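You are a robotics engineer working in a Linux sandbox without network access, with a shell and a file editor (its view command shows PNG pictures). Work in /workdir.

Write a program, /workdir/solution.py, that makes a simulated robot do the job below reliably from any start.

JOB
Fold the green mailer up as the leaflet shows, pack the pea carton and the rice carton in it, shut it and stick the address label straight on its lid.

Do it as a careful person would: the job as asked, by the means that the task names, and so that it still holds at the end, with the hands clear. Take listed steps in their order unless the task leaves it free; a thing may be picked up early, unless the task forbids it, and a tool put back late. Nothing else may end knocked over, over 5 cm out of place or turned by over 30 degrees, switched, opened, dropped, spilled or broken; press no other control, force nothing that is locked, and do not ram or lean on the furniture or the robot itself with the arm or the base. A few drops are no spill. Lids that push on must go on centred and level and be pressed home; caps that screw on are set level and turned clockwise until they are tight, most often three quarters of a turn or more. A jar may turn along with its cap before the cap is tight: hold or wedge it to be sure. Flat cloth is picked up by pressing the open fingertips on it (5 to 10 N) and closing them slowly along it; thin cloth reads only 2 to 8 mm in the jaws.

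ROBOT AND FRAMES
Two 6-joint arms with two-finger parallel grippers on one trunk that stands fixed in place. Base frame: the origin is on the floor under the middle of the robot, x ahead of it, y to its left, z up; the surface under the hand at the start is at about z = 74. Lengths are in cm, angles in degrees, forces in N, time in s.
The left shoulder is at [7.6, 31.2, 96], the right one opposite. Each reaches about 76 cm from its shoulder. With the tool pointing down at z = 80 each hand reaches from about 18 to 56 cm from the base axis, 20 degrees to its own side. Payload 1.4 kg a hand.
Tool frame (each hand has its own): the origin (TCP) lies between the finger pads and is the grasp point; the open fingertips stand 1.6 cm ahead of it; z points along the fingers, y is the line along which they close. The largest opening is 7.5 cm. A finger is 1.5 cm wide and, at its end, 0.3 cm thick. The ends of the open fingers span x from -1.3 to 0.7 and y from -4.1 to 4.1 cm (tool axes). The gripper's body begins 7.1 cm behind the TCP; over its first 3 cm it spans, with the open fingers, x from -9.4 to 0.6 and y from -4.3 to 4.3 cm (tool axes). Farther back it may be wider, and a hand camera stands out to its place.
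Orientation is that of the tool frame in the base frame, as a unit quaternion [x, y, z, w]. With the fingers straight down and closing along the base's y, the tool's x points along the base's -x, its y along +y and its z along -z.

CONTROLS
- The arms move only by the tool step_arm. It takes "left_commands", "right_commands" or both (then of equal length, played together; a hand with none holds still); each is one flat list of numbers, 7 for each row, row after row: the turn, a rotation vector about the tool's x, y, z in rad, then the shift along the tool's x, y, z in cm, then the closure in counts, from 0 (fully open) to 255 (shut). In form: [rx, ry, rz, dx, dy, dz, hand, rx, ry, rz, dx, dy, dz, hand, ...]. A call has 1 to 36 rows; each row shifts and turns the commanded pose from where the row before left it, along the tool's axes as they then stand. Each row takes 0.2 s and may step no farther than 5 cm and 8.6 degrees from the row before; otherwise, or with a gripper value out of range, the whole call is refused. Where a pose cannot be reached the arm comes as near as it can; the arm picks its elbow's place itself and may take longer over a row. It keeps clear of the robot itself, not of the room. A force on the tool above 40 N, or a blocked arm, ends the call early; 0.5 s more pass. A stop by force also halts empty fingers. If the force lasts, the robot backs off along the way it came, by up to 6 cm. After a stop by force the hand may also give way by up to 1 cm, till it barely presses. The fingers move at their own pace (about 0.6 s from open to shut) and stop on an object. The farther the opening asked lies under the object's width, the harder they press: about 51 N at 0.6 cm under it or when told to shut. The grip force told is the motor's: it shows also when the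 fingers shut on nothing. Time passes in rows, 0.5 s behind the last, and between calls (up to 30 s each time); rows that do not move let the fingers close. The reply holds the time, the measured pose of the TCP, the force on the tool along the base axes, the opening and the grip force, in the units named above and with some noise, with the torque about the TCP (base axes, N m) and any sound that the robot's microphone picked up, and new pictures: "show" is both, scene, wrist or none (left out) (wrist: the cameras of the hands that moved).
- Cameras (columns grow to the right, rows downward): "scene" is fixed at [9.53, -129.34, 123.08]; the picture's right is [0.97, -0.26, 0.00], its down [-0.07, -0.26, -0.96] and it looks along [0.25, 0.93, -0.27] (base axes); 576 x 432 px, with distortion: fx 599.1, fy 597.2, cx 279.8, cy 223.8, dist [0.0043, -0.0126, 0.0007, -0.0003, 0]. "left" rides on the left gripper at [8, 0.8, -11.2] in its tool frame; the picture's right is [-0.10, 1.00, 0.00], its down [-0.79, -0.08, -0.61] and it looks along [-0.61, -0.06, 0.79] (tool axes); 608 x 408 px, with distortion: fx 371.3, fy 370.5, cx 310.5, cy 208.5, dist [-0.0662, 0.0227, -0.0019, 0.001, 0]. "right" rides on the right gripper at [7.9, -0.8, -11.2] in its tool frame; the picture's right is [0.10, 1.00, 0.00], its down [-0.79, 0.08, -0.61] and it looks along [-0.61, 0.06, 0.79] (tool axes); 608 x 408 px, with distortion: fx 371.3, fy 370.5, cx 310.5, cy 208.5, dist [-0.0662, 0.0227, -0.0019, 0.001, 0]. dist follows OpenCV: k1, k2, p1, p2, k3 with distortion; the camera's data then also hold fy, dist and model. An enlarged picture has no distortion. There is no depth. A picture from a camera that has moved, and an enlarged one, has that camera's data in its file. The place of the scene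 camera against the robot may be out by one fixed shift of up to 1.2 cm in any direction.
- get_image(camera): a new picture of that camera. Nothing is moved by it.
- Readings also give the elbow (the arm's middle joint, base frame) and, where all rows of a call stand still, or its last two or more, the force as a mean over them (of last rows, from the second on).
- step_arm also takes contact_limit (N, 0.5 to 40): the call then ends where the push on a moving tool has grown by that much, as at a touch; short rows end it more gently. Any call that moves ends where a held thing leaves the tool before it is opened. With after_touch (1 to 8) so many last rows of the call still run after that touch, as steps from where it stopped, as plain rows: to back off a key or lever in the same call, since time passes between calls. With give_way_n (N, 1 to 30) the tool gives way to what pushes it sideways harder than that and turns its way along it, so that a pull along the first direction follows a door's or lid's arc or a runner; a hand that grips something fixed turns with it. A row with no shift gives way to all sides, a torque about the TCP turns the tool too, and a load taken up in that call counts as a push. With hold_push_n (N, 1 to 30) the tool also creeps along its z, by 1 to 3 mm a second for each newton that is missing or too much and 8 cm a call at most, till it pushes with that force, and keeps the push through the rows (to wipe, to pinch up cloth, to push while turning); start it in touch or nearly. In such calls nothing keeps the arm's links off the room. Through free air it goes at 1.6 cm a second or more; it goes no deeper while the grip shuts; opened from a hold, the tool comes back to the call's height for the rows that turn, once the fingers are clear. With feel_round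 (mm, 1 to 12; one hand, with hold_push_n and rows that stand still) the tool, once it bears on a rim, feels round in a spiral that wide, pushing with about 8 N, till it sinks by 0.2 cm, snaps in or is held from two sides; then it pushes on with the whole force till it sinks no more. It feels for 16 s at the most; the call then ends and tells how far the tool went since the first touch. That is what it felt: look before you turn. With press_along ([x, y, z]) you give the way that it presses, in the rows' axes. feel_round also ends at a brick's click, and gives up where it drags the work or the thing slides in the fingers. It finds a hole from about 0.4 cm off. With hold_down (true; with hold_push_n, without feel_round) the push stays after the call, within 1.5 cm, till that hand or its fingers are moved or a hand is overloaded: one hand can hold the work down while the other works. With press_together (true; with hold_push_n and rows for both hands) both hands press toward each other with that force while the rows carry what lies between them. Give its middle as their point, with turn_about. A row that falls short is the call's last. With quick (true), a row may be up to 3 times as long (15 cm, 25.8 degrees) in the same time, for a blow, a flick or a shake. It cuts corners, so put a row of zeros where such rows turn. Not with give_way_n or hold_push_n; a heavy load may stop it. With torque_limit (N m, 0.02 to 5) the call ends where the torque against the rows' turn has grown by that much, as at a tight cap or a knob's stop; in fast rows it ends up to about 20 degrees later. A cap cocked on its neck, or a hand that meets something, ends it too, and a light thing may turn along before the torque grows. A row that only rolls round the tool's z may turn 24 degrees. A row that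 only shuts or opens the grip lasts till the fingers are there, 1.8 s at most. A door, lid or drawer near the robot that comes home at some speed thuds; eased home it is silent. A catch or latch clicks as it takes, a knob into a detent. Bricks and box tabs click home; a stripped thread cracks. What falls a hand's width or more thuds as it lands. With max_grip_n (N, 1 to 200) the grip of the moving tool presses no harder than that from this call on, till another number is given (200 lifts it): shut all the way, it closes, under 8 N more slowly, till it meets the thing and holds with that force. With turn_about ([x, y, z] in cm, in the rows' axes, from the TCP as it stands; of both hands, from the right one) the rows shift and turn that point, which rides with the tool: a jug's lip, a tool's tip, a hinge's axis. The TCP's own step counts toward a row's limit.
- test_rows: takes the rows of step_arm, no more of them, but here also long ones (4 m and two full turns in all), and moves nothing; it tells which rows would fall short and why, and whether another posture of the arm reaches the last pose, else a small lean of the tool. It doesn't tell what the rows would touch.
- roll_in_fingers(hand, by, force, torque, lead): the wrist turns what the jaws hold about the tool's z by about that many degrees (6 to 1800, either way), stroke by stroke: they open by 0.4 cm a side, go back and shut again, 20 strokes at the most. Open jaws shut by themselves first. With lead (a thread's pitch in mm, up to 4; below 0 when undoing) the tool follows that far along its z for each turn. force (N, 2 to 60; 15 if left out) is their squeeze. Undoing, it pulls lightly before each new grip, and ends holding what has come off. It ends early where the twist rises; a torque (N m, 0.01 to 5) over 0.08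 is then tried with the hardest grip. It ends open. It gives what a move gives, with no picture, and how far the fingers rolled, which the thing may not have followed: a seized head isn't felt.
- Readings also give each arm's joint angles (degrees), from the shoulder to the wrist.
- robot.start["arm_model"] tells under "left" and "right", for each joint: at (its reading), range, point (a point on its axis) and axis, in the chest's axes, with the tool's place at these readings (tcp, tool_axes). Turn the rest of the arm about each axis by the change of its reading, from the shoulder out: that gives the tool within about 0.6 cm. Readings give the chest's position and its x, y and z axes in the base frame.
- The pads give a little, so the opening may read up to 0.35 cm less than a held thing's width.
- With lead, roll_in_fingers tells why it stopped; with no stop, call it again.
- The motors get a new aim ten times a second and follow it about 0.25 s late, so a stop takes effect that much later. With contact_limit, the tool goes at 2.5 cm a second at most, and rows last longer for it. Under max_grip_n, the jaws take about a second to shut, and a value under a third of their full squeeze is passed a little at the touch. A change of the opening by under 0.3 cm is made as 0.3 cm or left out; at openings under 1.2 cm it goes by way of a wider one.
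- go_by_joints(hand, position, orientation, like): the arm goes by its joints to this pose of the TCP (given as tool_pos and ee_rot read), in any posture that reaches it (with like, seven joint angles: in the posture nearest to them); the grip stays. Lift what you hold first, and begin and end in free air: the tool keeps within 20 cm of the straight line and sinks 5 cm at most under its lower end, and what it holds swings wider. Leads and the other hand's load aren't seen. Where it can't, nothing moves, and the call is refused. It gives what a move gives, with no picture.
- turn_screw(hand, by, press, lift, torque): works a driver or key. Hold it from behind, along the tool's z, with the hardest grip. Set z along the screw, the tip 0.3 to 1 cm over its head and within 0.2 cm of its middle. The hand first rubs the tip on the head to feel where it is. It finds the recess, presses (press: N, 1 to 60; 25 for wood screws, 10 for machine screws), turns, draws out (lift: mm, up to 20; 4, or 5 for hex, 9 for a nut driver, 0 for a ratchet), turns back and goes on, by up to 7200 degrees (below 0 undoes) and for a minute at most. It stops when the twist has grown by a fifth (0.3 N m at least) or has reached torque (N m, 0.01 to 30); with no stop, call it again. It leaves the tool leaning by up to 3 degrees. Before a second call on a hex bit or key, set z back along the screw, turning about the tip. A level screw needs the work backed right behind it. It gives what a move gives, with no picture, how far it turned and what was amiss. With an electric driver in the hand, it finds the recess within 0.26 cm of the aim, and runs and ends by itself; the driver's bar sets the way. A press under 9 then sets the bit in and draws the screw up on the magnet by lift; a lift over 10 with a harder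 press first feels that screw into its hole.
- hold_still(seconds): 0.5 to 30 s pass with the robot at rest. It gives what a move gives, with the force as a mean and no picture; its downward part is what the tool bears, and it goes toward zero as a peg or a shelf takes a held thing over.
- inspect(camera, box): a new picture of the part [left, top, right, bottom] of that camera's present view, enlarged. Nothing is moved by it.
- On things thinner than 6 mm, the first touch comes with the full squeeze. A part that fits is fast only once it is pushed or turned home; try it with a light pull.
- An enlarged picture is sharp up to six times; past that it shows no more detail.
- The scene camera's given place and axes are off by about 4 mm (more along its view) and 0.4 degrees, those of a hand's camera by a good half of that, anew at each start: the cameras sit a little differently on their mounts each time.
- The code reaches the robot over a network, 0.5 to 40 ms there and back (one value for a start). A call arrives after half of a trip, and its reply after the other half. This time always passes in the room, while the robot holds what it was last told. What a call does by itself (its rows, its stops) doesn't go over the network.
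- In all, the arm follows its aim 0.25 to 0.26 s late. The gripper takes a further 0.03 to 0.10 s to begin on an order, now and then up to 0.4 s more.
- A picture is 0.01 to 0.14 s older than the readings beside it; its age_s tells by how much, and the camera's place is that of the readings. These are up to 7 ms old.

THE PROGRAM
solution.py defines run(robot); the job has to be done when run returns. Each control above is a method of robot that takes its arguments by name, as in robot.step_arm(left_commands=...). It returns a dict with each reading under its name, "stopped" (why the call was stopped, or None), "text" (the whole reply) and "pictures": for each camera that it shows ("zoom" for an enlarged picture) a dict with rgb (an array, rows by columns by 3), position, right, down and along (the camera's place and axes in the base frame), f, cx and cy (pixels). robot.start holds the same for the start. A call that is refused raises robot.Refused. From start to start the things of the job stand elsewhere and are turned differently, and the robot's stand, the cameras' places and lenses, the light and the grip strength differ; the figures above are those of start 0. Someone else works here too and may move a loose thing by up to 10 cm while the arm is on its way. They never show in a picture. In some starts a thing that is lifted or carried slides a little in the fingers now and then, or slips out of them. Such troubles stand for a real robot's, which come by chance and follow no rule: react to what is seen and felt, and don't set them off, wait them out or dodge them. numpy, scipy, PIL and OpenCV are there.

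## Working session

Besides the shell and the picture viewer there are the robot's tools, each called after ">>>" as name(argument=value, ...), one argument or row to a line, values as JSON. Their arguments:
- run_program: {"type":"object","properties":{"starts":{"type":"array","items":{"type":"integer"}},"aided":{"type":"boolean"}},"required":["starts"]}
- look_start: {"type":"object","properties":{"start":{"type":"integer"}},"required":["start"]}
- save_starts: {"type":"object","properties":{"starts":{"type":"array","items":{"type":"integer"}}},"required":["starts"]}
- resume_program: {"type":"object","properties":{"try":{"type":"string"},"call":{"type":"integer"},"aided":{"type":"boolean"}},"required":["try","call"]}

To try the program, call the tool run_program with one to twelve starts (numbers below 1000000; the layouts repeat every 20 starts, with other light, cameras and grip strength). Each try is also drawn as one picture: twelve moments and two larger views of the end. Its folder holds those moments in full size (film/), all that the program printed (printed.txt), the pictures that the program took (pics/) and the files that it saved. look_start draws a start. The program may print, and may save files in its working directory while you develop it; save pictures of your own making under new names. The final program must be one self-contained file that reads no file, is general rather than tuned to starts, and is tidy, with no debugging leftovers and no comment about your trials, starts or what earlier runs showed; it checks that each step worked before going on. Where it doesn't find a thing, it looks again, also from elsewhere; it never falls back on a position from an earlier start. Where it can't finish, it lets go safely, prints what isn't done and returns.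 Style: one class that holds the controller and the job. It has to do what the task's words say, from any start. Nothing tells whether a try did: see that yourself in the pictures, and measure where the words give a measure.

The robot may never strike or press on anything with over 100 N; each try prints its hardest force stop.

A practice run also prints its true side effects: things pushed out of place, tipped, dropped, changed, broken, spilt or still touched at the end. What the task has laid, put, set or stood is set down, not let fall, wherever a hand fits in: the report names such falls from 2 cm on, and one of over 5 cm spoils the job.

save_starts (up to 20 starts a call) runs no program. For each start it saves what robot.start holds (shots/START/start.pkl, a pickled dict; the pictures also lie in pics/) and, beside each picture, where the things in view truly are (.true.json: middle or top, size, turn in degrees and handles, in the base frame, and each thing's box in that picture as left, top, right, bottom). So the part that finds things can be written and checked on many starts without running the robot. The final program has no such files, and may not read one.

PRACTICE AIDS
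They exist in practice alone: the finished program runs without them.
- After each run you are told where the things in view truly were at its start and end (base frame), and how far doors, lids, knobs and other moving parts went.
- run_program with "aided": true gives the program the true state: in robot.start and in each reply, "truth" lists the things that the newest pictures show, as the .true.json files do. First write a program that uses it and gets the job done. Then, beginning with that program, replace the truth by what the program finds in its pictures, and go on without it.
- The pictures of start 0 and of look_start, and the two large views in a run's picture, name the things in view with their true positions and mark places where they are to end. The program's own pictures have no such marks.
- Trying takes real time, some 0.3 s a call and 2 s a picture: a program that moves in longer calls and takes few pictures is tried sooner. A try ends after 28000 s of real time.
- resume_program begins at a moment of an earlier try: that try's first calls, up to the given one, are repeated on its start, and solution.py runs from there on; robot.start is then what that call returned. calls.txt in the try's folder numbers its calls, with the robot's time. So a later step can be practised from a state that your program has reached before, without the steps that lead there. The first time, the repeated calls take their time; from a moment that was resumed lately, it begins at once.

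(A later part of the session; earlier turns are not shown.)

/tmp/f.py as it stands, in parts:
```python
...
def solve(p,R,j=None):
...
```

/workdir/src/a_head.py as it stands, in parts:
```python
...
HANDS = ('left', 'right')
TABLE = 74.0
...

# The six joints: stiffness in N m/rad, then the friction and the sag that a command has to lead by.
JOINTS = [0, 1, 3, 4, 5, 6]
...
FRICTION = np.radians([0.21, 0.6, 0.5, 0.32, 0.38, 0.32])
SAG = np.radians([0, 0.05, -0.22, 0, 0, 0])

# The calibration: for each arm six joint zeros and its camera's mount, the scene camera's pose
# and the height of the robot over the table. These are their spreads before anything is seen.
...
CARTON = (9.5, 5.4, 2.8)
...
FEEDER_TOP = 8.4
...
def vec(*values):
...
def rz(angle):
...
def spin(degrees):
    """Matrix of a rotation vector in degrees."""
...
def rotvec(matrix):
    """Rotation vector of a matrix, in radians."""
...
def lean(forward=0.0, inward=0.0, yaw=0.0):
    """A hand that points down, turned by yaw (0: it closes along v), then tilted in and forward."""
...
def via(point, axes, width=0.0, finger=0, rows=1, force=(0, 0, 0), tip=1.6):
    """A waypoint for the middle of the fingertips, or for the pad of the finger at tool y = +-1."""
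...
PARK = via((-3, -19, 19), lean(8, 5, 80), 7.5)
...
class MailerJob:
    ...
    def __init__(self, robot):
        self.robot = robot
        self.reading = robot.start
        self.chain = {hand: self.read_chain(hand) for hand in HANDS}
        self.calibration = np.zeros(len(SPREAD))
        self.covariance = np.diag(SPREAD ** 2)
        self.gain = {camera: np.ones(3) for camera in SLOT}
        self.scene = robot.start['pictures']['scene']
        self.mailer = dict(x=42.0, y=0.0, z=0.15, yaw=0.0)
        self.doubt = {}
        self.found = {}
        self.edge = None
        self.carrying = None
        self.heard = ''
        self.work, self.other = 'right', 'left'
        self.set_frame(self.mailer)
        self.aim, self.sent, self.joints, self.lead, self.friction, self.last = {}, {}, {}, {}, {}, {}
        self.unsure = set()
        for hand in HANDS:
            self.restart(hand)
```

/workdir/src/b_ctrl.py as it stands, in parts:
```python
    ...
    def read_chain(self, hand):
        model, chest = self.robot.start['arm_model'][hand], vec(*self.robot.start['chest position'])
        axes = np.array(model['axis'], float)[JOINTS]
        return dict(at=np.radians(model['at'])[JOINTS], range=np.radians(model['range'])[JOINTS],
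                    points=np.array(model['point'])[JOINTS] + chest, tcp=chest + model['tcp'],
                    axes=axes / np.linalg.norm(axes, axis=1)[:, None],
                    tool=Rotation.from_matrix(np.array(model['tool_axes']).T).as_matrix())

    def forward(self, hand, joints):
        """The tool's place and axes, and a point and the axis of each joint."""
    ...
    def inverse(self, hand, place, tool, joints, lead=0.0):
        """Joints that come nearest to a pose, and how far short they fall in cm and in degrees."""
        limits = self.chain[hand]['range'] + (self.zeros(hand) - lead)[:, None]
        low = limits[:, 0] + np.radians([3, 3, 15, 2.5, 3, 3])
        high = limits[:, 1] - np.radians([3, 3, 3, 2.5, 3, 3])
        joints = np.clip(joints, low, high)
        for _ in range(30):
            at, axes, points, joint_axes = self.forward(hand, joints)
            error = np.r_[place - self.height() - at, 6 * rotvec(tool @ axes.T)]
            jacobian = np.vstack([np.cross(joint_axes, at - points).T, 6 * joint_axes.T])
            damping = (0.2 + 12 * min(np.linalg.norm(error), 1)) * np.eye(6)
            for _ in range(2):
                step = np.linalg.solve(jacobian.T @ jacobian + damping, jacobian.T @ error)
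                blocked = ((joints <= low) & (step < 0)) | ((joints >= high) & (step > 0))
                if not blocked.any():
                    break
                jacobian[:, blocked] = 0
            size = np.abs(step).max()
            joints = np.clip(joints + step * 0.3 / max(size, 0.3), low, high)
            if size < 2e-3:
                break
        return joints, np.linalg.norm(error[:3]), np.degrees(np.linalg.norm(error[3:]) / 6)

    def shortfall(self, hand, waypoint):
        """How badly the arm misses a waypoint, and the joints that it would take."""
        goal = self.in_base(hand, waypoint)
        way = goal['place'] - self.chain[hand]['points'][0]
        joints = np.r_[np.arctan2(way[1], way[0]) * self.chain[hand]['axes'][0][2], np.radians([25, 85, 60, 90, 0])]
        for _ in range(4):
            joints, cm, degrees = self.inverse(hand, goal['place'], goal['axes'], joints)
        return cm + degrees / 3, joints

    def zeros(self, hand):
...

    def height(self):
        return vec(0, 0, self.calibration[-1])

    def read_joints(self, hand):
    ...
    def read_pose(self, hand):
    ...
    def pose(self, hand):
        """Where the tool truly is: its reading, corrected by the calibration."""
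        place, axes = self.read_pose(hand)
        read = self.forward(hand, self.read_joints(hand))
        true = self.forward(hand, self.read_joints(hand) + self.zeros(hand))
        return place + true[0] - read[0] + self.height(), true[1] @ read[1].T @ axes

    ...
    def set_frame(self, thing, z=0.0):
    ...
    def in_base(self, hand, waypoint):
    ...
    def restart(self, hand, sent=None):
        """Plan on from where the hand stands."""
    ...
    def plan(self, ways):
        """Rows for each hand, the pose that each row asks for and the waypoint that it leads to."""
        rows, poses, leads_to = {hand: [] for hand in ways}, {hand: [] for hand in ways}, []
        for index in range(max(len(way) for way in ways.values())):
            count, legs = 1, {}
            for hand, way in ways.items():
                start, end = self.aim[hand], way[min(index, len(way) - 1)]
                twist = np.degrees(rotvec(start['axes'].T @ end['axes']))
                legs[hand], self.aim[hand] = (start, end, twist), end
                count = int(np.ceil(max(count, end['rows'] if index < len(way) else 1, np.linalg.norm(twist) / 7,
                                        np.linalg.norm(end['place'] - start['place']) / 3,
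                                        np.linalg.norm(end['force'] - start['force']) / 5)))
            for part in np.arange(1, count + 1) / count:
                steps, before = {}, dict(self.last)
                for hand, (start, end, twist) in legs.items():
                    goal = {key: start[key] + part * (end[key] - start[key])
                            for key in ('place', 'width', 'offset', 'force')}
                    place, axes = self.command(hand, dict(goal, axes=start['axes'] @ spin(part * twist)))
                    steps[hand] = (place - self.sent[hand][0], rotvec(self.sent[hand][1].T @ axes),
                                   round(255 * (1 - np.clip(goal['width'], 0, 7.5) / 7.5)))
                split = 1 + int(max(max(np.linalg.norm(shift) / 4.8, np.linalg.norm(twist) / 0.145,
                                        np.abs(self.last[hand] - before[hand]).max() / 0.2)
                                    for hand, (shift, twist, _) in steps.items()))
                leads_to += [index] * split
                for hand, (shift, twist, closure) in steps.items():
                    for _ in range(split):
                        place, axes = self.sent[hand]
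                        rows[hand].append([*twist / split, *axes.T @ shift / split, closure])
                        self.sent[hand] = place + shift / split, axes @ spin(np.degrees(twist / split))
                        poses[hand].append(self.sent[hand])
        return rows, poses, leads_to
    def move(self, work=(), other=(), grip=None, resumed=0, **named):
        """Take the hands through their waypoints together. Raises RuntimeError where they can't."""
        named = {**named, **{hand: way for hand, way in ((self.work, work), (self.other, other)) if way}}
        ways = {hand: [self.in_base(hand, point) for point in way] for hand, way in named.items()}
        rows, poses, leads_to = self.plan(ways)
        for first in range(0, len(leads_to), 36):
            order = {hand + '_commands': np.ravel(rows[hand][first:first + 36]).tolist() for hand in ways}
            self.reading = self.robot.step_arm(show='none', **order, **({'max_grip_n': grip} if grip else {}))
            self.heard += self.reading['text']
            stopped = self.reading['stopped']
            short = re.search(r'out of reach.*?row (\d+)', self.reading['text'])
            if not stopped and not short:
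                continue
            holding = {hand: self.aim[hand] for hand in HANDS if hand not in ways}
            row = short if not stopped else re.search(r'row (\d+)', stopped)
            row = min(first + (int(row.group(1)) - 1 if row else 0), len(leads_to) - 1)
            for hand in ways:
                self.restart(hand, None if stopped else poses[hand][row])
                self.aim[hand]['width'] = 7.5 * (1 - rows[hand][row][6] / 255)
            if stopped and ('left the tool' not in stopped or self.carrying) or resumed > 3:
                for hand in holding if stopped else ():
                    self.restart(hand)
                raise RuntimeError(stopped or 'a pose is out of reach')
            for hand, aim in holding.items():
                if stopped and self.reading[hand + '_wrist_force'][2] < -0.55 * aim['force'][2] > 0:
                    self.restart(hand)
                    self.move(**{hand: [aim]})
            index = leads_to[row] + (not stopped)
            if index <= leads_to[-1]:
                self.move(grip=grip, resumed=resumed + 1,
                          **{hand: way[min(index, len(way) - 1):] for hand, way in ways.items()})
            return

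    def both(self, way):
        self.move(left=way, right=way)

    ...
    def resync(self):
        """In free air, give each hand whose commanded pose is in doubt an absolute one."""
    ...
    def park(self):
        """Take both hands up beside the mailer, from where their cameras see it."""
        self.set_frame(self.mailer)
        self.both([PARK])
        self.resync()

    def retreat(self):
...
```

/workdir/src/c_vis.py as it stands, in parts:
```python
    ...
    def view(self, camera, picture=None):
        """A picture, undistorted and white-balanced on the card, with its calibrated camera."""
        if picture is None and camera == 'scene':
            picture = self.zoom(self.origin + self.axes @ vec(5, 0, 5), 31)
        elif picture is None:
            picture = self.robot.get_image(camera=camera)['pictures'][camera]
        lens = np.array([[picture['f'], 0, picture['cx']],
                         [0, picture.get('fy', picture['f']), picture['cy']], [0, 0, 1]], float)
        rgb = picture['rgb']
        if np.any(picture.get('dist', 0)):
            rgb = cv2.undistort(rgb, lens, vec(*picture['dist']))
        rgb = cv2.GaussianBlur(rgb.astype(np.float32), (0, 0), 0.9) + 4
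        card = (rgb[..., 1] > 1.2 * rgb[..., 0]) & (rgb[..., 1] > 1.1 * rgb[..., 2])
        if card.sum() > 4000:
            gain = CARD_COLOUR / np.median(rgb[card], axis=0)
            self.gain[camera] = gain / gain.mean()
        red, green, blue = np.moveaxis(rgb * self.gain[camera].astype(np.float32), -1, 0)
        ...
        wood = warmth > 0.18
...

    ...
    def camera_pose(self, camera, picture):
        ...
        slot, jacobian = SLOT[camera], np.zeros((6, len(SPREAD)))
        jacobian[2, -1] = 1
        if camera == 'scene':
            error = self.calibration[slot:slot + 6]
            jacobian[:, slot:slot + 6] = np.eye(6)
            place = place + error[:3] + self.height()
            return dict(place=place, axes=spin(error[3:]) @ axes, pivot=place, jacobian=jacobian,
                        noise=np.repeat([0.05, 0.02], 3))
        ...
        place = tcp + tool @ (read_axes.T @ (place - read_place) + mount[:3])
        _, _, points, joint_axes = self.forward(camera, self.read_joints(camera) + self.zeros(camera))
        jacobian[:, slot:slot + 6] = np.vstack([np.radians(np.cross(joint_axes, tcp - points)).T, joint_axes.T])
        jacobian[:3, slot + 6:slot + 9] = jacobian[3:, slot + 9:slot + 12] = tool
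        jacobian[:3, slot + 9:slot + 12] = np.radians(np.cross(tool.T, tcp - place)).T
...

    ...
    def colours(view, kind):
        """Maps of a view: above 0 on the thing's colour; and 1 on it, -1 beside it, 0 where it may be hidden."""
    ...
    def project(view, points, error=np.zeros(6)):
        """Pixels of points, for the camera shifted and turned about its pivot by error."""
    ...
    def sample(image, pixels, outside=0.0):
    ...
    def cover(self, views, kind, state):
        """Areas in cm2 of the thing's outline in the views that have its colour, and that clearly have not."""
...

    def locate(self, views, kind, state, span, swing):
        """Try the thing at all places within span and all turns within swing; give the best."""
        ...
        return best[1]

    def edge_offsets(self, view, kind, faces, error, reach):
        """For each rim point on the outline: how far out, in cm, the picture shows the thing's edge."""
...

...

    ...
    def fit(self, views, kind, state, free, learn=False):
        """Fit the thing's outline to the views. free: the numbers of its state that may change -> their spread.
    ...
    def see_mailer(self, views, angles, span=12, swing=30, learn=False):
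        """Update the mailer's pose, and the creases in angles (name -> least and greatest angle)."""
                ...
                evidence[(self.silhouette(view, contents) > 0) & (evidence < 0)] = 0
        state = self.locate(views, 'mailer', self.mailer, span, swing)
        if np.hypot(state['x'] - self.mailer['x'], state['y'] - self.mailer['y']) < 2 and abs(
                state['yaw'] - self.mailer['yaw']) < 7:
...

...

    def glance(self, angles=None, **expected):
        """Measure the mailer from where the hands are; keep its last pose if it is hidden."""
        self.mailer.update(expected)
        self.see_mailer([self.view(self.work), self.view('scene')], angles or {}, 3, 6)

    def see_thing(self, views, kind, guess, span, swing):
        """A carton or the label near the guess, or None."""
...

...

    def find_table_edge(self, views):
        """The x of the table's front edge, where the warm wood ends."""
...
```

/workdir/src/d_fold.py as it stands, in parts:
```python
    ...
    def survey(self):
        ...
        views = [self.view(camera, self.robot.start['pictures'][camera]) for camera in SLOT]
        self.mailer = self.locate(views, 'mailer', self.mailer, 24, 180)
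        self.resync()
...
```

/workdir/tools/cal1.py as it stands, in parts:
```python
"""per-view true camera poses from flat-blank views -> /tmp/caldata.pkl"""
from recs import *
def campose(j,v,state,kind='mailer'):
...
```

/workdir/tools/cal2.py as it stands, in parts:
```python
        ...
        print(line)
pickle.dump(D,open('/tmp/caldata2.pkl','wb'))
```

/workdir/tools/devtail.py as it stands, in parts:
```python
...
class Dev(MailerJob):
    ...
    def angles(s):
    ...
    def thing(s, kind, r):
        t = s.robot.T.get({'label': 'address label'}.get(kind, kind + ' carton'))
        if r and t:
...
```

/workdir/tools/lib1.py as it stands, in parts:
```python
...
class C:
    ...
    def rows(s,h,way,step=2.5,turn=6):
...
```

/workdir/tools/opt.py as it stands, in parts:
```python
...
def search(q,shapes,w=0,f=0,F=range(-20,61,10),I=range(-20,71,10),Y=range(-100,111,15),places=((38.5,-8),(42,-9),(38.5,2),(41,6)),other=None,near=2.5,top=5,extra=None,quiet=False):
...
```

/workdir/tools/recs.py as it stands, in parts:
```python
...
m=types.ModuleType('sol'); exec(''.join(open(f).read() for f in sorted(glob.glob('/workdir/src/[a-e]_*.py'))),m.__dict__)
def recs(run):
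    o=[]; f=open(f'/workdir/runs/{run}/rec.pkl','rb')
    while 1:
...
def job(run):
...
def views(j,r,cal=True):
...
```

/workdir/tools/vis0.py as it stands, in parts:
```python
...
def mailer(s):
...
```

```bash
cd /workdir/tools; cat > cal3.py <<'E'
from recs import *
from scipy.spatial.transform import Rotation as Rot
from scipy.optimize import least_squares
D=pickle.load(open('/tmp/caldata2.pkl','rb'))
def model(j,d,p,use):
    h=d['cam']; j.reading=dict(j.reading,**d['reading']); q=j.read_joints(h); rp,rR=j.read_pose(h); c=d['pic']; cR=Rot.from_matrix(np.array([c['right'],c['down'],c['along']]).T).as_matrix()
    a=j.forward(h,q); dq=np.radians(p[:6]).copy()
    if 'g' in use:  # gravity torques: masses at elbow, wrist, hand
        tcp,R,P,A=a; pts=[(P[2],1.5,2),(P[3],1.2,3),(tcp-12*R[:,2],1.2,6)]
        tau=np.array([sum(A[i]@np.cross(x-P[i],[0,0,-9.8*mm])/100 for x,mm,k in pts if k>i) for i in range(6)]); dq+=np.radians(tau*p[15:21]*np.array([.1,.1,.1,.5,.5,.5]))
    b=j.forward(h,q+dq); tcp=rp+b[0]-a[0]+('b' in use)*p[12:15]; R=b[1]@a[1].T@rR
    return tcp+R@(rR.T@(c['position']-rp)+p[6:9]),R@m.spin(p[9:12])@rR.T@cR
for run in ('070_start102','070_start100'):
  j=job(run)
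  for use in ('','g','b','gb'):
    S=[d for d in D if d['run']==run and ('1.5' in d['tag'] or 'back' in d['tag'] or d['tag']=='above')]
    sd=np.r_[[1.5,2,2,2.5,2.5,2.5],[.2]*3,[.25]*3,[.5]*3,[2]*6]
    def res(x,show=0):
        o=[x[:21]/sd,x[21:42]/sd,x[42:]/[.04,.04,.03,.3]]; E=[]
        for d in S:
            pl,R=model(j,d,x[:21] if d['cam']=='left' else x[21:42],use); Q=m.rz(x[45]); c=np.array([45,-5,0]); tp=c+Q@(d['place']-c)+x[42:45]; piv=c+Q@(d['pivot']-c)+x[42:45]; dR=Q@d['axes']@R.T
            e=np.r_[piv-(pl+dR.T@(piv-tp)),np.degrees(m.rotvec(dR))]; C=np.linalg.inv(d['N'])+np.diag([.05,.05,.05,.1,.1,.1])**2; o.append(np.linalg.solve(np.linalg.cholesky(C),e)); E.append(e)
        return np.array(E) if show else np.concatenate(o)
    r=least_squares(res,np.zeros(46)); E=res(r.x,1); print(run,repr(use),'chi2/n',round(2*r.cost/E.size,2),'rms',np.sqrt((E**2).mean(0)),'m',r.x[42:]); print('   L',r.x[:21]); print('   R',r.x[21:42])
E
python3 cal3.py
```

```text
070_start102 '' chi2/n 3.91 rms [0.11 0.2  0.16 0.19 0.19 0.18] m [-0.08 -0.22  0.02 -1.65]
   L [ 0.53 -2.25  3.26 -4.6  -1.22  0.21  0.34 -0.07 -0.36 -0.04  0.06  0.04 -0.    0.    0.   -0.   -0.    0.   -0.    0.    0.  ]
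   R [-1.36  2.43 -2.66  4.76 -1.6   1.42  0.23 -0.11  0.26  0.05  0.21  0.04 -0.    0.    0.   -0.   -0.    0.   -0.   -0.    0.  ]
070_start102 'g' chi2/n 2.67 rms [0.09 0.18 0.11 0.19 0.2  0.17] m [-0.02 -0.13  0.   -1.48]
   L [ 0.36 -3.8   4.04 -4.7  -1.31  0.2   0.33 -0.06 -0.24 -0.1   0.39  0.04 -0.    0.   -0.    0.    1.07 -0.87  0.49  1.45  0.55]
   R [-1.18  3.96 -4.02  4.88 -1.6   1.44  0.31 -0.11  0.26  0.09  0.19  0.04  0.    0.    0.    0.   -1.41  1.63  1.53 -0.14 -0.92]
070_start102 'b' chi2/n 1.67 rms [0.08 0.11 0.09 0.11 0.15 0.17] m [-0.   -0.    0.   -0.53]
   L [-0.42 -0.38  0.56 -3.92 -1.28  0.35  0.2  -0.02 -0.42 -0.09  0.23  0.01 -1.39  0.09 -0.04 -0.    0.   -0.    0.    0.    0.  ]
   R [-0.8  -0.24  0.73  4.26 -1.43  0.88  0.33 -0.04 -0.03 -0.04  0.02  0.01  1.96  0.13 -0.4  -0.    0.   -0.   -0.   -0.    0.  ]
070_start102 'gb' chi2/n 1.39 rms [0.07 0.1  0.09 0.09 0.13 0.17] m [-0.   -0.    0.   -0.53]
   L [-0.54 -1.39  1.22 -3.92 -1.34  0.24  0.2  -0.02 -0.34 -0.09  0.32  0.01 -1.3  -0.05 -0.11 -0.    0.47 -0.38  0.49  0.4   0.6 ]
   R [-0.96 -0.25  0.35  4.32 -1.52  0.72  0.36 -0.05  0.15 -0.02  0.21  0.01  1.85  0.17 -0.24 -0.    0.07  0.25  1.41  0.74 -0.84]
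070_start100 '' chi2/n 2.95 rms [0.1  0.15 0.17 0.18 0.17 0.17] m [0.33 0.08 0.09 0.57]
   L [ 0.53 -0.65  0.99 -1.58  1.8   1.57  0.    0.06 -0.18 -0.17  0.12 -0.04  0.    0.   -0.    0.    0.    0.    0.   -0.    0.  ]
   R [ 0.61 -2.36  2.63 -4.71 -0.33 -0.41 -0.24  0.12 -0.18 -0.08 -0.3  -0.03 -0.    0.    0.    0.   -0.   -0.    0.    0.    0.  ]
070_start100 'g' chi2/n 2.19 rms [0.08 0.14 0.15 0.18 0.18 0.16] m [0.24 0.05 0.07 0.5 ]
   L [ 0.6  -1.19  0.96 -1.62  1.79  1.59  0.03  0.05 -0.12 -0.17  0.36 -0.04 -0.   -0.    0.    0.    0.28  0.35  0.57  1.2  -0.76]
   R [ 0.55 -4.17  3.27 -4.86 -0.38 -0.37 -0.23  0.1  -0.05 -0.1   0.27 -0.03  0.   -0.    0.   -0.    1.28 -0.32  0.54  2.78 -0.13]
070_start100 'b' chi2/n 1.22 rms [0.06 0.11 0.13 0.16 0.17 0.15] m [0.01 0.   0.   0.18]
   L [ 0.56 -0.42  0.67 -1.51  1.8   1.24  0.02  0.1  -0.23 -0.07  0.09 -0.05 -0.32 -0.03 -0.14 -0.    0.    0.    0.   -0.   -0.  ]
   R [ 0.08 -0.02 -0.38 -4.25 -0.42 -0.54 -0.36 -0.01 -0.12 -0.15 -0.11  0.01 -1.82 -0.2  -0.03 -0.   -0.    0.    0.    0.    0.  ]
070_start100 'gb' chi2/n 1.06 rms [0.06 0.12 0.13 0.13 0.16 0.15] m [0.01 0.   0.   0.18]
   L [ 0.46 -1.03  0.78 -1.45  1.75  1.14  0.02  0.1  -0.13 -0.07  0.2  -0.05 -0.28 -0.1  -0.13  0.    0.35  0.11  0.65  0.45 -0.22]
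   R [-0.01 -0.66 -0.14 -4.36 -0.48 -0.61 -0.33 -0.    0.03 -0.16  0.12  0.01 -1.76 -0.16  0.07 -0.    0.33  0.12  0.78  1.08 -0.23]
```

```bash
cd /workdir/tools; python3 - <<'E'
src=open('cal3.py').read().split("for run in ('070")[0]; exec(src)
D+= [dict(d,tag='1.5') for d in pickle.load(open('/tmp/caldata.pkl','rb')) if d['cam']!='scene' and d['n']<=26 and d['run'][-3:] in('109','117','114')]
for run in sorted({d['run'] for d in D}):
  j=job(run)
  for use in ('gb',):
    S=[d for d in D if d['run']==run and ('1.5' in d['tag'] or 'back' in d['tag'] or d['tag']=='above')]
    sd=np.r_[[1.5,1.5,1.5,2.5,2.5,2.5],[.2]*3,[.25]*3,[3]*3,[.3]*6]
    def res(x,show=0):
        o=[x[:21]/sd,x[21:42]/sd,x[42:]/[.04,.04,.03,.3]]; E=[]
        for d in S:
            pl,R=model(j,d,x[:21] if d['cam']=='left' else x[21:42],use); Q=m.rz(x[45]); c=np.array([45,-5,0]); tp=c+Q@(d['place']-c)+x[42:45]; piv=c+Q@(d['pivot']-c)+x[42:45]; dR=Q@d['axes']@R.T
            e=np.r_[piv-(pl+dR.T@(piv-tp)),np.degrees(m.rotvec(dR))]; C=np.linalg.inv(d['N'])+np.diag([.05,.05,.05,.1,.1,.1])**2; o.append(np.linalg.solve(np.linalg.cholesky(C),e)); E.append(e)
        return np.array(E) if show else np.concatenate(o)
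    r=least_squares(res,np.zeros(46)); E=res(r.x,1); print(run,repr(use),'chi2/n',round(2*r.cost/E.size,2),'rms',np.sqrt((E**2).mean(0)),'m',r.x[42:]); s=np.sqrt(np.diag(np.linalg.inv(r.jac.T@r.jac)))
    for h,p in (('left',r.x[:21]),('right',r.x[21:42])):
        q=np.radians([0,25,85,70,90,0]); a=j.forward(h,q); b=j.forward(h,q+np.radians(p[:6])); print('  ',h[0],p[:6],'b',p[12:15],'tcp err at ref',b[0]-a[0]+p[12:15],'mount',p[6:9],p[15:])
print(s[:15],a[0])
E
```

```text
069_start109 'gb' chi2/n 1.08 rms [0.05 0.08 0.15 0.1  0.22 0.13] m [ 0.    0.    0.   -0.05]
   l [-0.8   0.12 -0.15 -2.57 -1.06  0.67] b [-1.37 -0.05 -0.06] tcp err at ref [-0.22  0.08 -0.24] mount [ 0.02  0.01 -0.08] [ 0.    0.02 -0.01  0.02  0.15  0.18]
   r [-0.07 -0.37 -0.07 -1.61 -0.44  1.62] b [-0.71 -0.15 -0.3 ] tcp err at ref [ 0.02  0.06 -0.17] mount [-0.33  0.03 -0.03] [-0.   -0.04 -0.    0.25  0.02  0.03]
069_start114 'gb' chi2/n 1.1 rms [0.08 0.09 0.13 0.09 0.23 0.12] m [-0.   -0.    0.    0.06]
   l [ 0.77 -0.68  0.51  1.28  2.17  2.82] b [ 0.59  0.01 -0.25] tcp err at ref [-0.15 -0.02  0.04] mount [-0.05  0.13  0.12] [-0.   -0.09  0.08  0.32  0.08  0.03]
   r [-0.22 -0.23  0.87  0.66  0.68 -4.52] b [ 0.62  0.62 -0.01] tcp err at ref [-0.04 -0.05 -0.14] mount [-0.11  0.05 -0.29] [ 0.   -0.22  0.07  0.19  0.2   0.11]
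069_start117 'gb' chi2/n 0.84 rms [0.04 0.06 0.09 0.07 0.16 0.1 ] m [-0.    0.    0.   -0.03]
   l [-0.42 -0.25  0.92 -2.38  0.3  -5.88] b [-0.71 -0.76  0.35] tcp err at ref [-0.11  0.03 -0.01] mount [ 0.12 -0.05 -0.09] [ 0.   -0.08  0.06  0.25  0.14  0.15]
   r [-0.32 -0.62  1.27  4.63 -0.43 -3.85] b [ 2.54  0.15 -0.37] tcp err at ref [ 0.07 -0.2  -0.03] mount [-0.17 -0.11 -0.06] [ 0.   -0.3   0.08  0.4   0.02 -0.02]
070_start100 'gb' chi2/n 1.05 rms [0.06 0.12 0.13 0.14 0.16 0.15] m [0.   0.   0.   0.04]
   l [ 0.61 -0.77  0.7  -1.44  1.76  1.15] b [-0.25  0.01 -0.14] tcp err at ref [ 0.07  0.07 -0.07] mount [ 0.01  0.11 -0.16] [-0.    0.22  0.03  0.41  0.11 -0.02]
   r [-0.16 -0.05 -0.5  -4.29 -0.47 -0.64] b [-2.   -0.1   0.11] tcp err at ref [ 0.05 -0.11  0.07] mount [-0.35 -0.02  0.01] [-0.    0.14  0.04  0.49  0.33 -0.02]
070_start102 'gb' chi2/n 1.36 rms [0.07 0.1  0.09 0.09 0.12 0.17] m [-0.    0.    0.   -0.04]
   l [-1.01 -0.58  0.58 -3.91 -1.33  0.26] b [-1.76 -0.29  0.02] tcp err at ref [-0.36 -0.07 -0.1 ] mount [ 0.2  -0.02 -0.33] [-0.    0.19 -0.12  0.39  0.11  0.13]
   r [-0.44 -0.6   0.8   4.38 -1.49  0.75] b [ 2.22 -0.12 -0.42] tcp err at ref [0.05 0.12 0.04] mount [ 0.33 -0.04  0.04] [-0.    0.14 -0.02  0.81  0.23 -0.12]
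[0.3  0.47 0.39 0.19 0.06 0.26 0.04 0.06 0.09 0.05 0.07 0.24 0.22 0.23 0.18] [ 39.81 -30.01  93.15]
```

```bash
cd /workdir/tools; python3 - <<'E'
from recs import *
from scipy.optimize import least_squares
j=job('070_start100')
A=[('left',[-0.8,0.12,-0.15,-2.57,-1.06,0.67],[-1.37,-0.05,-0.06]),('right',[-0.07,-0.37,-0.07,-1.61,-0.44,1.62],[-0.71,-0.15,-0.3]),('left',[0.77,-0.68,0.51,1.28,2.17,2.82],[0.59,0.01,-0.25]),('right',[-0.22,-0.23,0.87,0.66,0.68,-4.52],[0.62,0.62,-0.01]),('left',[-0.42,-0.25,0.92,-2.38,0.3,-5.88],[-0.71,-0.76,0.35]),('right',[-0.32,-0.62,1.27,4.63,-0.43,-3.85],[2.54,0.15,-0.37]),('left',[0.61,-0.77,0.7,-1.44,1.76,1.15],[-0.25,0.01,-0.14]),('right',[-0.16,-0.05,-0.5,-4.29,-0.47,-0.64],[-2,-0.1,0.11]),('left',[-1.01,-0.58,0.58,-3.91,-1.33,0.26],[-1.76,-0.29,0.02]),('right',[-0.44,-0.6,0.8,4.38,-1.49,0.75],[2.22,-0.12,-0.42])]
q0=np.array([0,25,85,70,90,0.])
def res(x):
    return np.concatenate([j.forward(h,np.radians(q0+x*(1 if h=='right' else np.array([-1,1,1,1,-1,-1]))+d))[0]-j.forward(h,np.radians(q0+x*(1 if h=='right' else np.array([-1,1,1,1,-1,-1]))))[0]+b for h,d,b in A]+[x/100])
r=least_squares(res,np.zeros(6)); print(q0+r.x,r.fun[:30].reshape(-1,3).std(0),r.fun[:30].reshape(-1,3).mean(0),res(np.zeros(6))[:30].reshape(-1,3).std(0),j.forward('right',np.radians(q0+r.x))[:2])
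print(np.array([d for h,d,b in A]).mean(0),np.array([d for h,d,b in A]).std(0))
E
```

```text
[-1.35 31.44 79.98 67.15 97.44 -2.37] [0.12 0.1  0.08] [-0.05 -0.01 -0.05] [0.14 0.1  0.1 ] (array([ 42.91, -33.21,  91.2 ]), array([[-1.  , -0.01,  0.02],
       [-0.02,  0.99, -0.13],
       [-0.02, -0.13, -0.99]]))
[-0.21 -0.4   0.49 -0.52 -0.03 -0.76] [0.52 0.28 0.53 3.01 1.19 2.78]
```

```bash
cd /workdir; python3 - <<'E'
def sub(p,*pairs):
    s=open(p).read()
    for a,b in pairs:
        assert s.count(a)==1,(p,a,s.count(a)); s=s.replace(a,b)
    open(p,'w').write(s)
def cut(p,a,b,new):
    s=open(p).read(); i=s.index(a); k=s.index(b,i) if b else len(s); open(p,'w').write(s[:i]+new+s[k:])
open('tools/ed.py','w').write('''def sub(p,*pairs):
    p='/workdir/'+p; s=open(p).read()
    for a,b in pairs:
        assert s.count(a)==1,(p,a,s.count(a)); s=s.replace(a,b)
    open(p,'w').write(s)
def cut(p,a,b,new):
    p='/workdir/'+p; s=open(p).read(); i=s.index(a); k=s.index(b,i) if b else len(s); open(p,'w').write(s[:i]+new+s[k:])
''')
cut('src/a_head.py','# The calibration:','CARD_COLOUR','''# The calibration: for each arm six joint zeros, its camera's mount and the tool's shift in the home
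# posture; then the scene camera's pose. These are their spreads before anything is seen.
HOME = np.radians([0, 28, 82, 70, 90, 0])
SLOT = {'left': 0, 'right': 15, 'scene': 30}
SPREAD = np.array(2 * [0.6, 0.7, 0.8, 3, 1.8, 3, 0.2, 0.2, 0.2, 0.25, 0.25, 0.25, 0.15, 0.15, 0.15]
                  + [0.8, 0.8, 0.8, 0.4, 0.4, 0.4])

''')
sub('src/a_head.py',("        self.doubt = {}\n","        self.loose = {}\n"))
sub('src/b_ctrl.py',
("        joints = np.clip(joints, low, high)\n        for _","        joints, place = np.clip(joints, low, high), place - self.shift(hand)\n        for _"),
("np.r_[place - self.height() - at,","np.r_[place - at,"),
("""    def height(self):
        return vec(0, 0, self.calibration[-1])
""","""    def shift(self, hand):
        \"\"\"What has to be added to the tool's place that the true joints give.\"\"\"
        drift = self.forward(hand, HOME + self.zeros(hand))[0] - self.forward(hand, HOME)[0]
        return self.calibration[SLOT[hand] + 12:SLOT[hand] + 15] - drift

    def slopes(self, hand, joints):
        \"\"\"How the tool shifts, in cm, and turns for a degree at each joint.\"\"\"
        tcp, _, points, axes = self.forward(hand, joints + self.zeros(hand))
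        return np.vstack([np.radians(np.cross(axes, tcp - points)).T, axes.T])
"""),
("read[0] + self.height(),","read[0] + self.shift(hand),"),
("""        joints = np.r_[np.arctan2(way[1], way[0]) * self.chain[hand]['axes'][0][2], np.radians([25, 85, 60, 90, 0])]
""","""        joints = np.r_[np.arctan2(way[1], way[0]) * self.chain[hand]['axes'][0][2], HOME[1:]]
"""),
("""                count = int(np.ceil(max(count, end['rows'] if index < len(way) else 1, np.linalg.norm(twist) / 7,
                                        np.linalg.norm(end['place'] - start['place']) / 3,
""","""                shift = end['place'] - start['place']
                lands = (end['place'] + end['axes'] @ end['offset'])[2] < TABLE + 1.3
                count = int(np.ceil(max(count, end['rows'] if index < len(way) else 1, np.linalg.norm(twist) / 7,
                                        np.linalg.norm(shift) / 3, -shift[2] * lands / 0.7,
"""),
("""                split = 1 + int(max(max(np.linalg.norm(shift) / 4.8, np.linalg.norm(twist) / 0.145,
                                        np.abs(self.last[hand] - before[hand]).max() / 0.2)
""","""                split = 1 + int(max(max(np.linalg.norm(shift) / 4.8, np.linalg.norm(twist) / 0.145,
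                                        (np.abs(self.last[hand] - before[hand]) / PACE).max())
"""))
sub('src/a_head.py',("SAG = np.radians([0, 0.05, -0.22, 0, 0, 0])\n","SAG = np.radians([0, 0.05, -0.22, 0, 0, 0])\nPACE = np.radians([8, 8, 9, 13, 13, 15])\n"),
("# The six joints: stiffness in N m/rad, then the friction and the sag that a command has to lead by.","# The six joints: stiffness in N m/rad, the friction and the sag that a command has to lead by,\n# and the most that they may turn in a row without making the arm ring."))
cut('src/b_ctrl.py',"            holding = {hand: self.aim[hand]","    def both(",'''            holding = {hand: self.aim[hand] for hand in HANDS if hand not in ways}
            row = short if not stopped else re.search(r'row (\\d+)', stopped)
            row = min(first + (int(row.group(1)) - 1 if row else 0), len(leads_to) - 1)
            for hand in ways:
                self.restart(hand, None if stopped else poses[hand][row])
                self.aim[hand]['width'] = 7.5 * (1 - rows[hand][row][6] / 255)
            for hand in holding if stopped else ():
                self.restart(hand)
            if resumed > 3 or stopped and ('blocked' in stopped or 'left the tool' in stopped and self.carrying):
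                raise RuntimeError(stopped or 'a pose is out of reach')
            for hand, aim in holding.items():
                if stopped and aim['force'].any():
                    self.move(resumed=resumed + 1, **{hand: [dict(aim, rows=5, force=0.85 * aim['force'])]})
            index = leads_to[row] + (not stopped)
            if index <= leads_to[-1]:
                rest = {hand: way[min(index, len(way) - 1):] for hand, way in ways.items()}
                self.move(grip=grip, resumed=resumed + 1 + 2 * (index == 0 < resumed),
                          **{hand: [dict(way[0], rows=5)] + way[1:] for hand, way in rest.items()})
            return

''')
sub('src/b_ctrl.py',("""        self.set_frame(self.mailer)
        self.both([PARK])
        self.resync()
""","""        x, y, yaw = (self.mailer[key] for key in ('x', 'y', 'yaw'))
        self.set_frame(dict(x=np.clip(x, 36, 44), y=np.clip(y, -12, 12), yaw=np.clip(yaw, -8, 8)))
        self.both([PARK])
        self.resync()
        self.set_frame(self.mailer)
"""))
sub('src/c_vis.py',("        jacobian[2, -1] = 1\n",""),(" + error[:3] + self.height()\n"," + error[:3]\n"),
("""        _, _, points, joint_axes = self.forward(camera, self.read_joints(camera) + self.zeros(camera))
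        jacobian[:, slot:slot + 6] = np.vstack([np.radians(np.cross(joint_axes, tcp - points)).T, joint_axes.T])
""","""        jacobian[:, slot:slot + 6] = self.slopes(camera, self.read_joints(camera))
        jacobian[:3, slot:slot + 6] -= self.slopes(camera, HOME)[:3]
        jacobian[:3, slot + 12:slot + 15] = np.eye(3)
"""))
E
grep -n "stopped" runs/0[56]*/printed.txt | grep -i "left the" | head -5 | cut -c1-330
```

```text
runs/053_start0/printed.txt:12:   !! ['stopped in row 4 (right hand): the held thing left the tool; the commanded pose is now the measured one']
runs/053_start0/printed.txt:13:STOP stopped in row 4 (right hand): the held thing left the tool; the comma {'right': array([2.4, 4.6])}
runs/054_start0/printed.txt:5:STOP stopped in row 12 (right hand): the held thing left the tool; the comm {'right': array([2.4, 4.6])}
runs/054_start0/printed.txt:24:STOP stopped in row 4 (left hand): the held thing left the tool; the comman {'left': array([0.8, 1.2])}
runs/054_start0/printed.txt:26:STOP stopped in row 2 (left hand): the held thing left the tool; the comman {'left': array([0.7, 1.2])}
```

```bash
cd /workdir/tools; python3 - <<'E'
from ed import *
sub('src/b_ctrl.py',("if resumed > 3 or","if resumed > 2 or"),
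("""                self.move(grip=grip, resumed=resumed + 1 + 2 * (index == 0 < resumed),
                          **{hand: [dict(way[0], rows=5)] + way[1:] for hand, way in rest.items()})
""","""                self.move(grip=grip, resumed=resumed + 1,
                          **{hand: [dict(way[0], rows=way[0]['rows'] + 2)] + way[1:] for hand, way in rest.items()})
"""),
("""        \"\"\"Take the hands through their waypoints together. Raises RuntimeError where they can't.\"\"\"
""","""        \"\"\"Take the hands through their waypoints together.

        After a jolt a hand that holds the work presses again, a little less, and the move goes on more
        slowly. Raises RuntimeError where that doesn't help.
        \"\"\"
"""))
cut('src/c_vis.py',"        state = self.locate(views, 'mailer', self.mailer, span, swing)\n        if np.hypot","    def glance(",'''
        def score(state):
            return self.cover(views, 'mailer', state) @ (1, -1)

        guesses = [dict(self.mailer, base=0)]
        if 5 < self.mailer.get('back', 0) < 60:
            guesses.append(dict(self.mailer, base=self.mailer['back']))
        moved = max((self.locate(views, 'mailer', guess, span, swing) for guess in guesses), key=score)
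        state = max(guesses, key=score)
        if np.hypot(moved['x'] - state['x'], moved['y'] - state['y']) > 2 or abs(moved['yaw'] - state['yaw']) > 7:
            state = max(state, moved, key=score)
        for name in 2 * list(angles):
            tried = np.r_[state.get(name, 0), np.arange(angles[name][0], angles[name][1] + 1, 10)]
            state[name] = max(tried, key=lambda angle: score(dict(state, **{name: angle}))
                              - 0.04 * abs(angle - self.mailer.get(name, 0)))
        free = dict(x=5, y=5, yaw=10, **dict.fromkeys([*angles, *['base', 'back'] * (state['base'] > 0)], 10))
        state, _, agreeing = self.fit(views, 'mailer', state, free, learn)
        green, missing = self.cover(views, 'mailer', state)
        if agreeing <= 120 if learn else agreeing < 40 or missing > 0.4 * green:
            return False
        self.mailer = dict(state, yaw=(state['yaw'] + 180) % 360 - 180)
        self.set_frame(self.mailer)
        return True

    def look(self, **expected):
        """Park the hands and measure the mailer, with the creases that the present step may have changed.

        Where it isn't seen, look again from higher up. A blank that has rocked back is tipped down again.
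        """
        self.mailer.update(expected)
        self.park()
        for higher in (None, via((-8, -16, 26), lean(0, 0, 20), 7.5), via((2, -22, 28), lean(10, 0, 60), 7.5), None):
            if higher:
                self.both([higher, dict(higher, rows=3)])
            if not self.see_mailer([self.view(camera) for camera in SLOT], self.loose, *((21, 60) if higher else ())):
                continue
            if self.mailer['base'] < 5:
                return
            pressing = lean(10, 20, 80)
            self.move(right=[via((1.5, -18.5, 9), pressing), via((1.5, -18.5, 0.3), pressing, rows=12),
                             via((1.5, -18.5, 0.3), pressing, rows=3, force=(0, 0, -3)),
                             via((1.5, -18.5, 3), pressing, rows=4)])
            self.park()
        raise RuntimeError('the mailer is not to be seen')

''')
sub('src/c_vis.py',('''    def glance(self, angles=None, **expected):
        """Measure the mailer from where the hands are; keep its last pose if it is hidden."""
        self.mailer.update(expected)
        self.see_mailer([self.view(self.work), self.view('scene')], angles or {}, 3, 6)
''','''    def glance(self):
        """Measure the mailer from where the hands are; keep its last pose if it is hidden."""
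        self.see_mailer([self.view(self.work), self.view('scene')], {}, 3, 6)
'''))
cut('src/c_vis.py',"    def locate(self","    def edge_offsets",'''    def locate(self, views, state, span, swing):
        """Try the mailer at all places within span and all turns within swing; give the best."""
        faces, centre = self.faces('mailer', state), vec(state['x'], state['y'], 0)
        points = np.vstack([(0.8 * flat[1] + 0.2 * flat[0].mean(0)) @ axes.T + origin for axes, origin, flat in faces])
        points = points[::1 + len(points) // 160] - centre
        steps = np.arange(-span, span + 0.1, 1.5)
        shifts = np.array([(x, y, 0) for x in steps for y in steps])
        best = -np.inf, state
        for angle in np.arange(-swing, swing + 0.1, 6):
            tried = (points @ rz(angle).T + centre)[None] + shifts[:, None]
            score = -0.003 * np.linalg.norm(shifts, axis=1) - 0.0003 * abs(angle)
            for view in views:
                score += self.sample(self.colours(view, 'mailer')[1], self.project(view, tried)).mean(1)
            x, y, _ = centre + shifts[score.argmax()]
            if score.max() > best[0]:
                best = score.max(), dict(state, x=x, y=y, yaw=state['yaw'] + angle)
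        return best[1]

    def patches(self, view, kind, z):
        """Small patches of a carton's or the label's colour on the table, as states; the largest first."""
        xs, ys = np.arange(self.edge + 2, self.edge + 42, 0.25), np.arange(-66, 66, 0.25)
        grid = np.stack([*np.meshgrid(xs, ys), np.full((len(ys), len(xs)), TABLE + z + 0.7 * (kind != 'label'))], -1)
        evidence = self.sample(self.colours(view, kind)[1], self.project(view, grid))
        count, parts = cv2.connectedComponents(cv2.morphologyEx(np.uint8(evidence > 0), cv2.MORPH_OPEN, np.ones((5, 5))))
        patches = []
        for part in (np.uint8(parts == index) for index in range(1, count)):
            ring = evidence[cv2.dilate(part, np.ones((13, 13))) > cv2.dilate(part, np.ones((5, 5)))]
            if 8 < part.sum() / 16 < 130 and (ring < 0).mean() > 0.4:
                centre, size, yaw = cv2.minAreaRect(np.float32(grid[part > 0][:, :2]))
                yaw = (yaw + 45) % 90 - 45 if kind == 'label' else yaw + 90 * (size[1] > size[0])
                x, y, _ = vec(*centre, 0) - rz(yaw) @ vec(1.55 * (kind == 'label'), 0, 0)
                patches.append((part.sum(), dict(x=x, y=y, z=z, yaw=yaw)))
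        return [state for _, state in sorted(patches, key=lambda patch: -patch[0])]

''')
s=open('/workdir/src/c_vis.py').read().replace("self.locate(views, 'mailer', guess,","self.locate(views, guess,"); open('/workdir/src/c_vis.py','w').write(s)
cut('src/c_vis.py',"    def see_thing(","    def find_table_edge",'''    def see_thing(self, views, kind, guess):
        """A carton or the label near the guess, or None."""
        state, doubt, agreeing = self.fit(views, kind, guess, dict(x=3, y=3, yaw=15, z=0.1))
        coloured, missing = self.cover(views, kind, state)
        sure = agreeing >= 18 and max(doubt['x'], doubt['y']) < 0.5
        return state if sure and coloured > 25 and missing < 0.25 * coloured else None

    def look_down_at(self, hand, x, y):
        """A view from this hand of a place on the table. The arm keeps away from the table's ends."""
        choices = []
        for yaw in range(0, 91, 30):
            self.set_frame(dict(x=x, y=y, yaw=yaw if hand == 'left' else -yaw))
            for back in (4.5, 9, 15):
                point = self.in_base(hand, via((-back, 0, 21), lean(1.2 * (back - 4.5)), 7.5))
                miss, joints = self.shortfall(hand, point)
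                choices.append((miss + 0.005 * yaw + 0.1 * back + max(0, 0.9 - joints[2]) * 3
                                + 0.3 * max(0, abs(point['place'][1]) - 42), point))
        point = min(choices, key=lambda choice: choice[0])[1]
        self.move(**{hand: [point, point]})
        return self.view(hand)

    def find(self, kind):
        """Look for a carton or the label: where it was last seen, then all over its side of the table."""
        hand, side, z = ('right', -1, FEEDER_TOP) if kind == 'label' else ('left', 1, 0.9 + CARTON[2] / 2)
        places = [(self.edge + ahead, side * y) for ahead, y in ((17, 36), (29, 34), (8, 36), (20, 48), (20, 20))]
        places[:0] = [(self.found[name]['x'], self.found[name]['y']) for name in (kind, 'pea' * (kind == 'rice'))
                      if name in self.found]
        for x, y in places:
            view = self.look_down_at(hand, x, y)
            for patch in self.patches(view, kind, z)[:2]:
                state = self.see_thing([view], kind, patch)
                if not state:
                    closer = self.look_down_at(hand, patch['x'], patch['y'])
                    state = next(filter(None, (self.see_thing([closer], kind, again)
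                                               for again in self.patches(closer, kind, z))), None)
                if state:
                    self.found[kind] = state
                    return state
        raise RuntimeError(f'the {kind} is not to be seen')

''')
sub('src/d_fold.py',("self.locate(views, 'mailer', self.mailer, 24, 180)","self.locate(views, self.mailer, 24, 180)"))
E
cat > cal4.py <<'E'
from recs import *
from cal1 import campose
for run in sys.argv[1:]:
    j=job(run); R=recs(run); st=j.robot.start; j.mailer=dict(R[0]['before']); line=''
    for r in R:
        if r['what']=='mailer' and r['step']=='survey':
            v=views(j,r,False); ok=j.see_mailer(v,{},learn=True) or j.see_mailer(v,{},24,180,learn=True); t=r['truth']; line+=f"{int(ok)} {j.mailer['x']-t['x']:.2f} {j.mailer['y']-t['y']:.2f} {j.mailer['yaw']-t['yaw']:.1f} | "
    print(run,line); print('  ',j.calibration[:6],j.calibration[15:21],j.calibration[30:33])
    for r in R:
        if r['what']=='edge': j.edge=j.find_table_edge(views(j,r,False)); print('   edge',j.edge)
        if r['what']=='thing':
            v=views(j,r,False); k=r['kind']; t=r['T'][{'label':'address label'}.get(k,k+' carton')]; o=[]
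            for p in j.patches(v[0],k,r['guess']['z']):
                s=j.see_thing(v,k,p); c=s and m.vec(s['x'],s['y'],74+s['z'])+(k=='label')*m.rz(s['yaw'])@m.vec(1.55,0,0)
                o.append((m.vec(p['x'],p['y'])-t['centre'][:2],s and (c-t['centre'],round((s['yaw']-t['yaw']-90*(k=='label')+90)%180-90,1))))
            print('  ',k,*o)
    if os.path.exists('/workdir/runs/'+run.replace('069','070')):
        E=[]
        for r in recs(run.replace('070','069').replace('069','070')):
            if '1.5' in r['tag']: t=r['truth']; E.append([campose(j,v,dict(x=t['x'],y=t['y'],yaw=t['yaw'],z=.15))[0] for v in views(j,r,False)])
        print('   test mean',np.mean(E,0).ravel(),'\n   sd',np.std(E,0).ravel())
E
python3 cal4.py 069_start{100,102,109,113,114,117} | sed 's/array//g; s/np.float64//g'
```

```text
069_start100 1 -0.18 -0.11 -0.2 | 1 -0.03 0.09 -0.2 | 1 -0.15 0.01 -0.2 | 1 -0.13 -0.07 -0.1 | 1 -0.02 -0.08 -0.0 | 1 -0.08 -0.10 -0.0 | 
   [ 0.42 -0.05  0.41 -1.56  1.75  0.98] [-0.15 -0.23 -0.23 -4.23 -0.45 -0.49] [0.44 0.04 0.19]
   edge 24.5
   pea (([ 7.02, 33.3 ]), None) (([-0.05, -0.09]), (([-0.03,  0.04, -0.04]), (-0.0)))
   rice (([-0.73,  0.88]), (([-0.25,  0.42, -0.03]), (-1.3)))
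   label (([-1.79, -0.81]), (([-0.49, -0.18,  0.06]), (-0.3))) (([24.15, 40.52]), None)
   test mean [-0.01  0.05  0.06  0.07  0.14  0.02  0.05  0.07  0.01 -0.11  0.07  0.07] 
   sd [0.09 0.17 0.19 0.11 0.24 0.13 0.07 0.11 0.08 0.17 0.1  0.15]
069_start102 1 0.13 -0.15 -0.3 | 1 0.07 -0.13 -0.2 | 1 0.01 -0.11 -0.2 | 1 -0.02 -0.11 -0.3 | 1 0.03 -0.15 -0.3 | 1 0.02 -0.10 -0.3 | 
   [-0.43  0.15  0.3  -4.27 -1.32  0.61] [-0.44 -0.27  0.39  4.6  -1.55  1.06] [0.5  0.49 0.17]
   edge 34.625
   pea (([-2.22, -0.32]), (([-0.47,  0.93,  0.  ]), (0.0)))
   rice
   rice (([-0.77,  1.12]), (([-0.18,  0.35, -0.03]), (-1.3)))
   label (([23.87, 24.3 ]), None) (([-1.96, -0.8 ]), None)
   label (([-1.61, -0.83]), (([-0.09, -0.43,  0.  ]), (0.4))) (([21.75, 36.3 ]), None) (([25.62, 12.3 ]), None)
   test mean [-0.15  0.12 -0.04  0.15  0.01  0.32  0.02  0.06  0.01 -0.13 -0.06  0.31] 
   sd [0.11 0.08 0.16 0.12 0.17 0.18 0.09 0.15 0.06 0.12 0.17 0.13]
069_start109 1 -0.12 -0.01 -0.2 | 1 -0.04 0.09 -0.2 | 1 -0.12 0.03 -0.2 | 1 -0.02 -0.05 -0.3 | 1 0.04 -0.06 -0.2 | 1 0.07 -0.06 -0.3 | 
   [-0.44  0.18  0.08 -2.81 -0.99  0.78] [-0.24 -0.34 -0.08 -1.62 -0.4   1.66] [-0.6  -0.47 -0.15]
   edge 19.625
   pea (([-0.64,  0.38]), (([-0.61,  0.34,  0.09]), (0.4)))
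069_start113 0 8.80 5.20 -117.0 | 0 8.80 5.20 -117.0 | 0 8.80 5.20 -117.0 | 0 8.80 5.20 -117.0 | 0 8.80 5.20 -117.0 | 0 8.80 5.20 -117.0 | 
   [0. 0. 0. 0. 0. 0.] [0. 0. 0. 0. 0. 0.] [0. 0. 0.]
   edge 24.5
   pea (([-0.35, -0.32]), None)
   pea (([ 0.12, -0.24]), None)
   rice (([-0.06, -0.1 ]), None)
   label (([-2.19,  0.15]), None) (([ 12.2 , -24.35]), None)
069_start114 1 -0.02 -0.18 -0.3 | 1 -0.00 0.07 -0.1 | 1 -0.10 -0.00 -0.2 | 1 0.10 0.04 0.0 | 1 0.18 0.12 -0.0 | 1 0.15 0.03 0.0 | 
   [ 0.38 -0.33  0.12  1.37  2.14  2.38] [-0.15 -0.03  0.28  0.91  0.69 -4.45] [0.67 0.27 0.27]
   edge 19.75
   pea (([-0.11, -0.03]), (([ 0.01,  0.4 , -0.06]), (-0.5)))
   rice (([-0.07,  0.21]), (([-0.06,  0.28,  0.07]), (-0.3)))
   label (([-1.85, -0.92]), (([-0.31, -0.4 ,  0.04]), (-0.1))) (([ 16.68, -27.06]), None) (([25.5, 27.7]), None)
069_start117 1 -0.08 0.21 -0.4 | 1 0.02 0.19 -0.3 | 1 -0.06 0.13 -0.3 | 1 -0.09 0.13 -0.3 | 1 -0.02 0.06 -0.3 | 1 -0.00 0.10 -0.3 | 
   [-0.07 -0.26  0.52 -1.96  0.4  -5.81] [-0.38 -0.43  0.69  4.9  -0.4  -3.66] [-0.45 -0.59  0.12]
   edge 24.5
   pea (([-0.32, -0.06]), (([-0.27,  0.23, -0.02]), (-0.5)))<string>:598: RuntimeWarning: overflow encountered in scalar negative
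```

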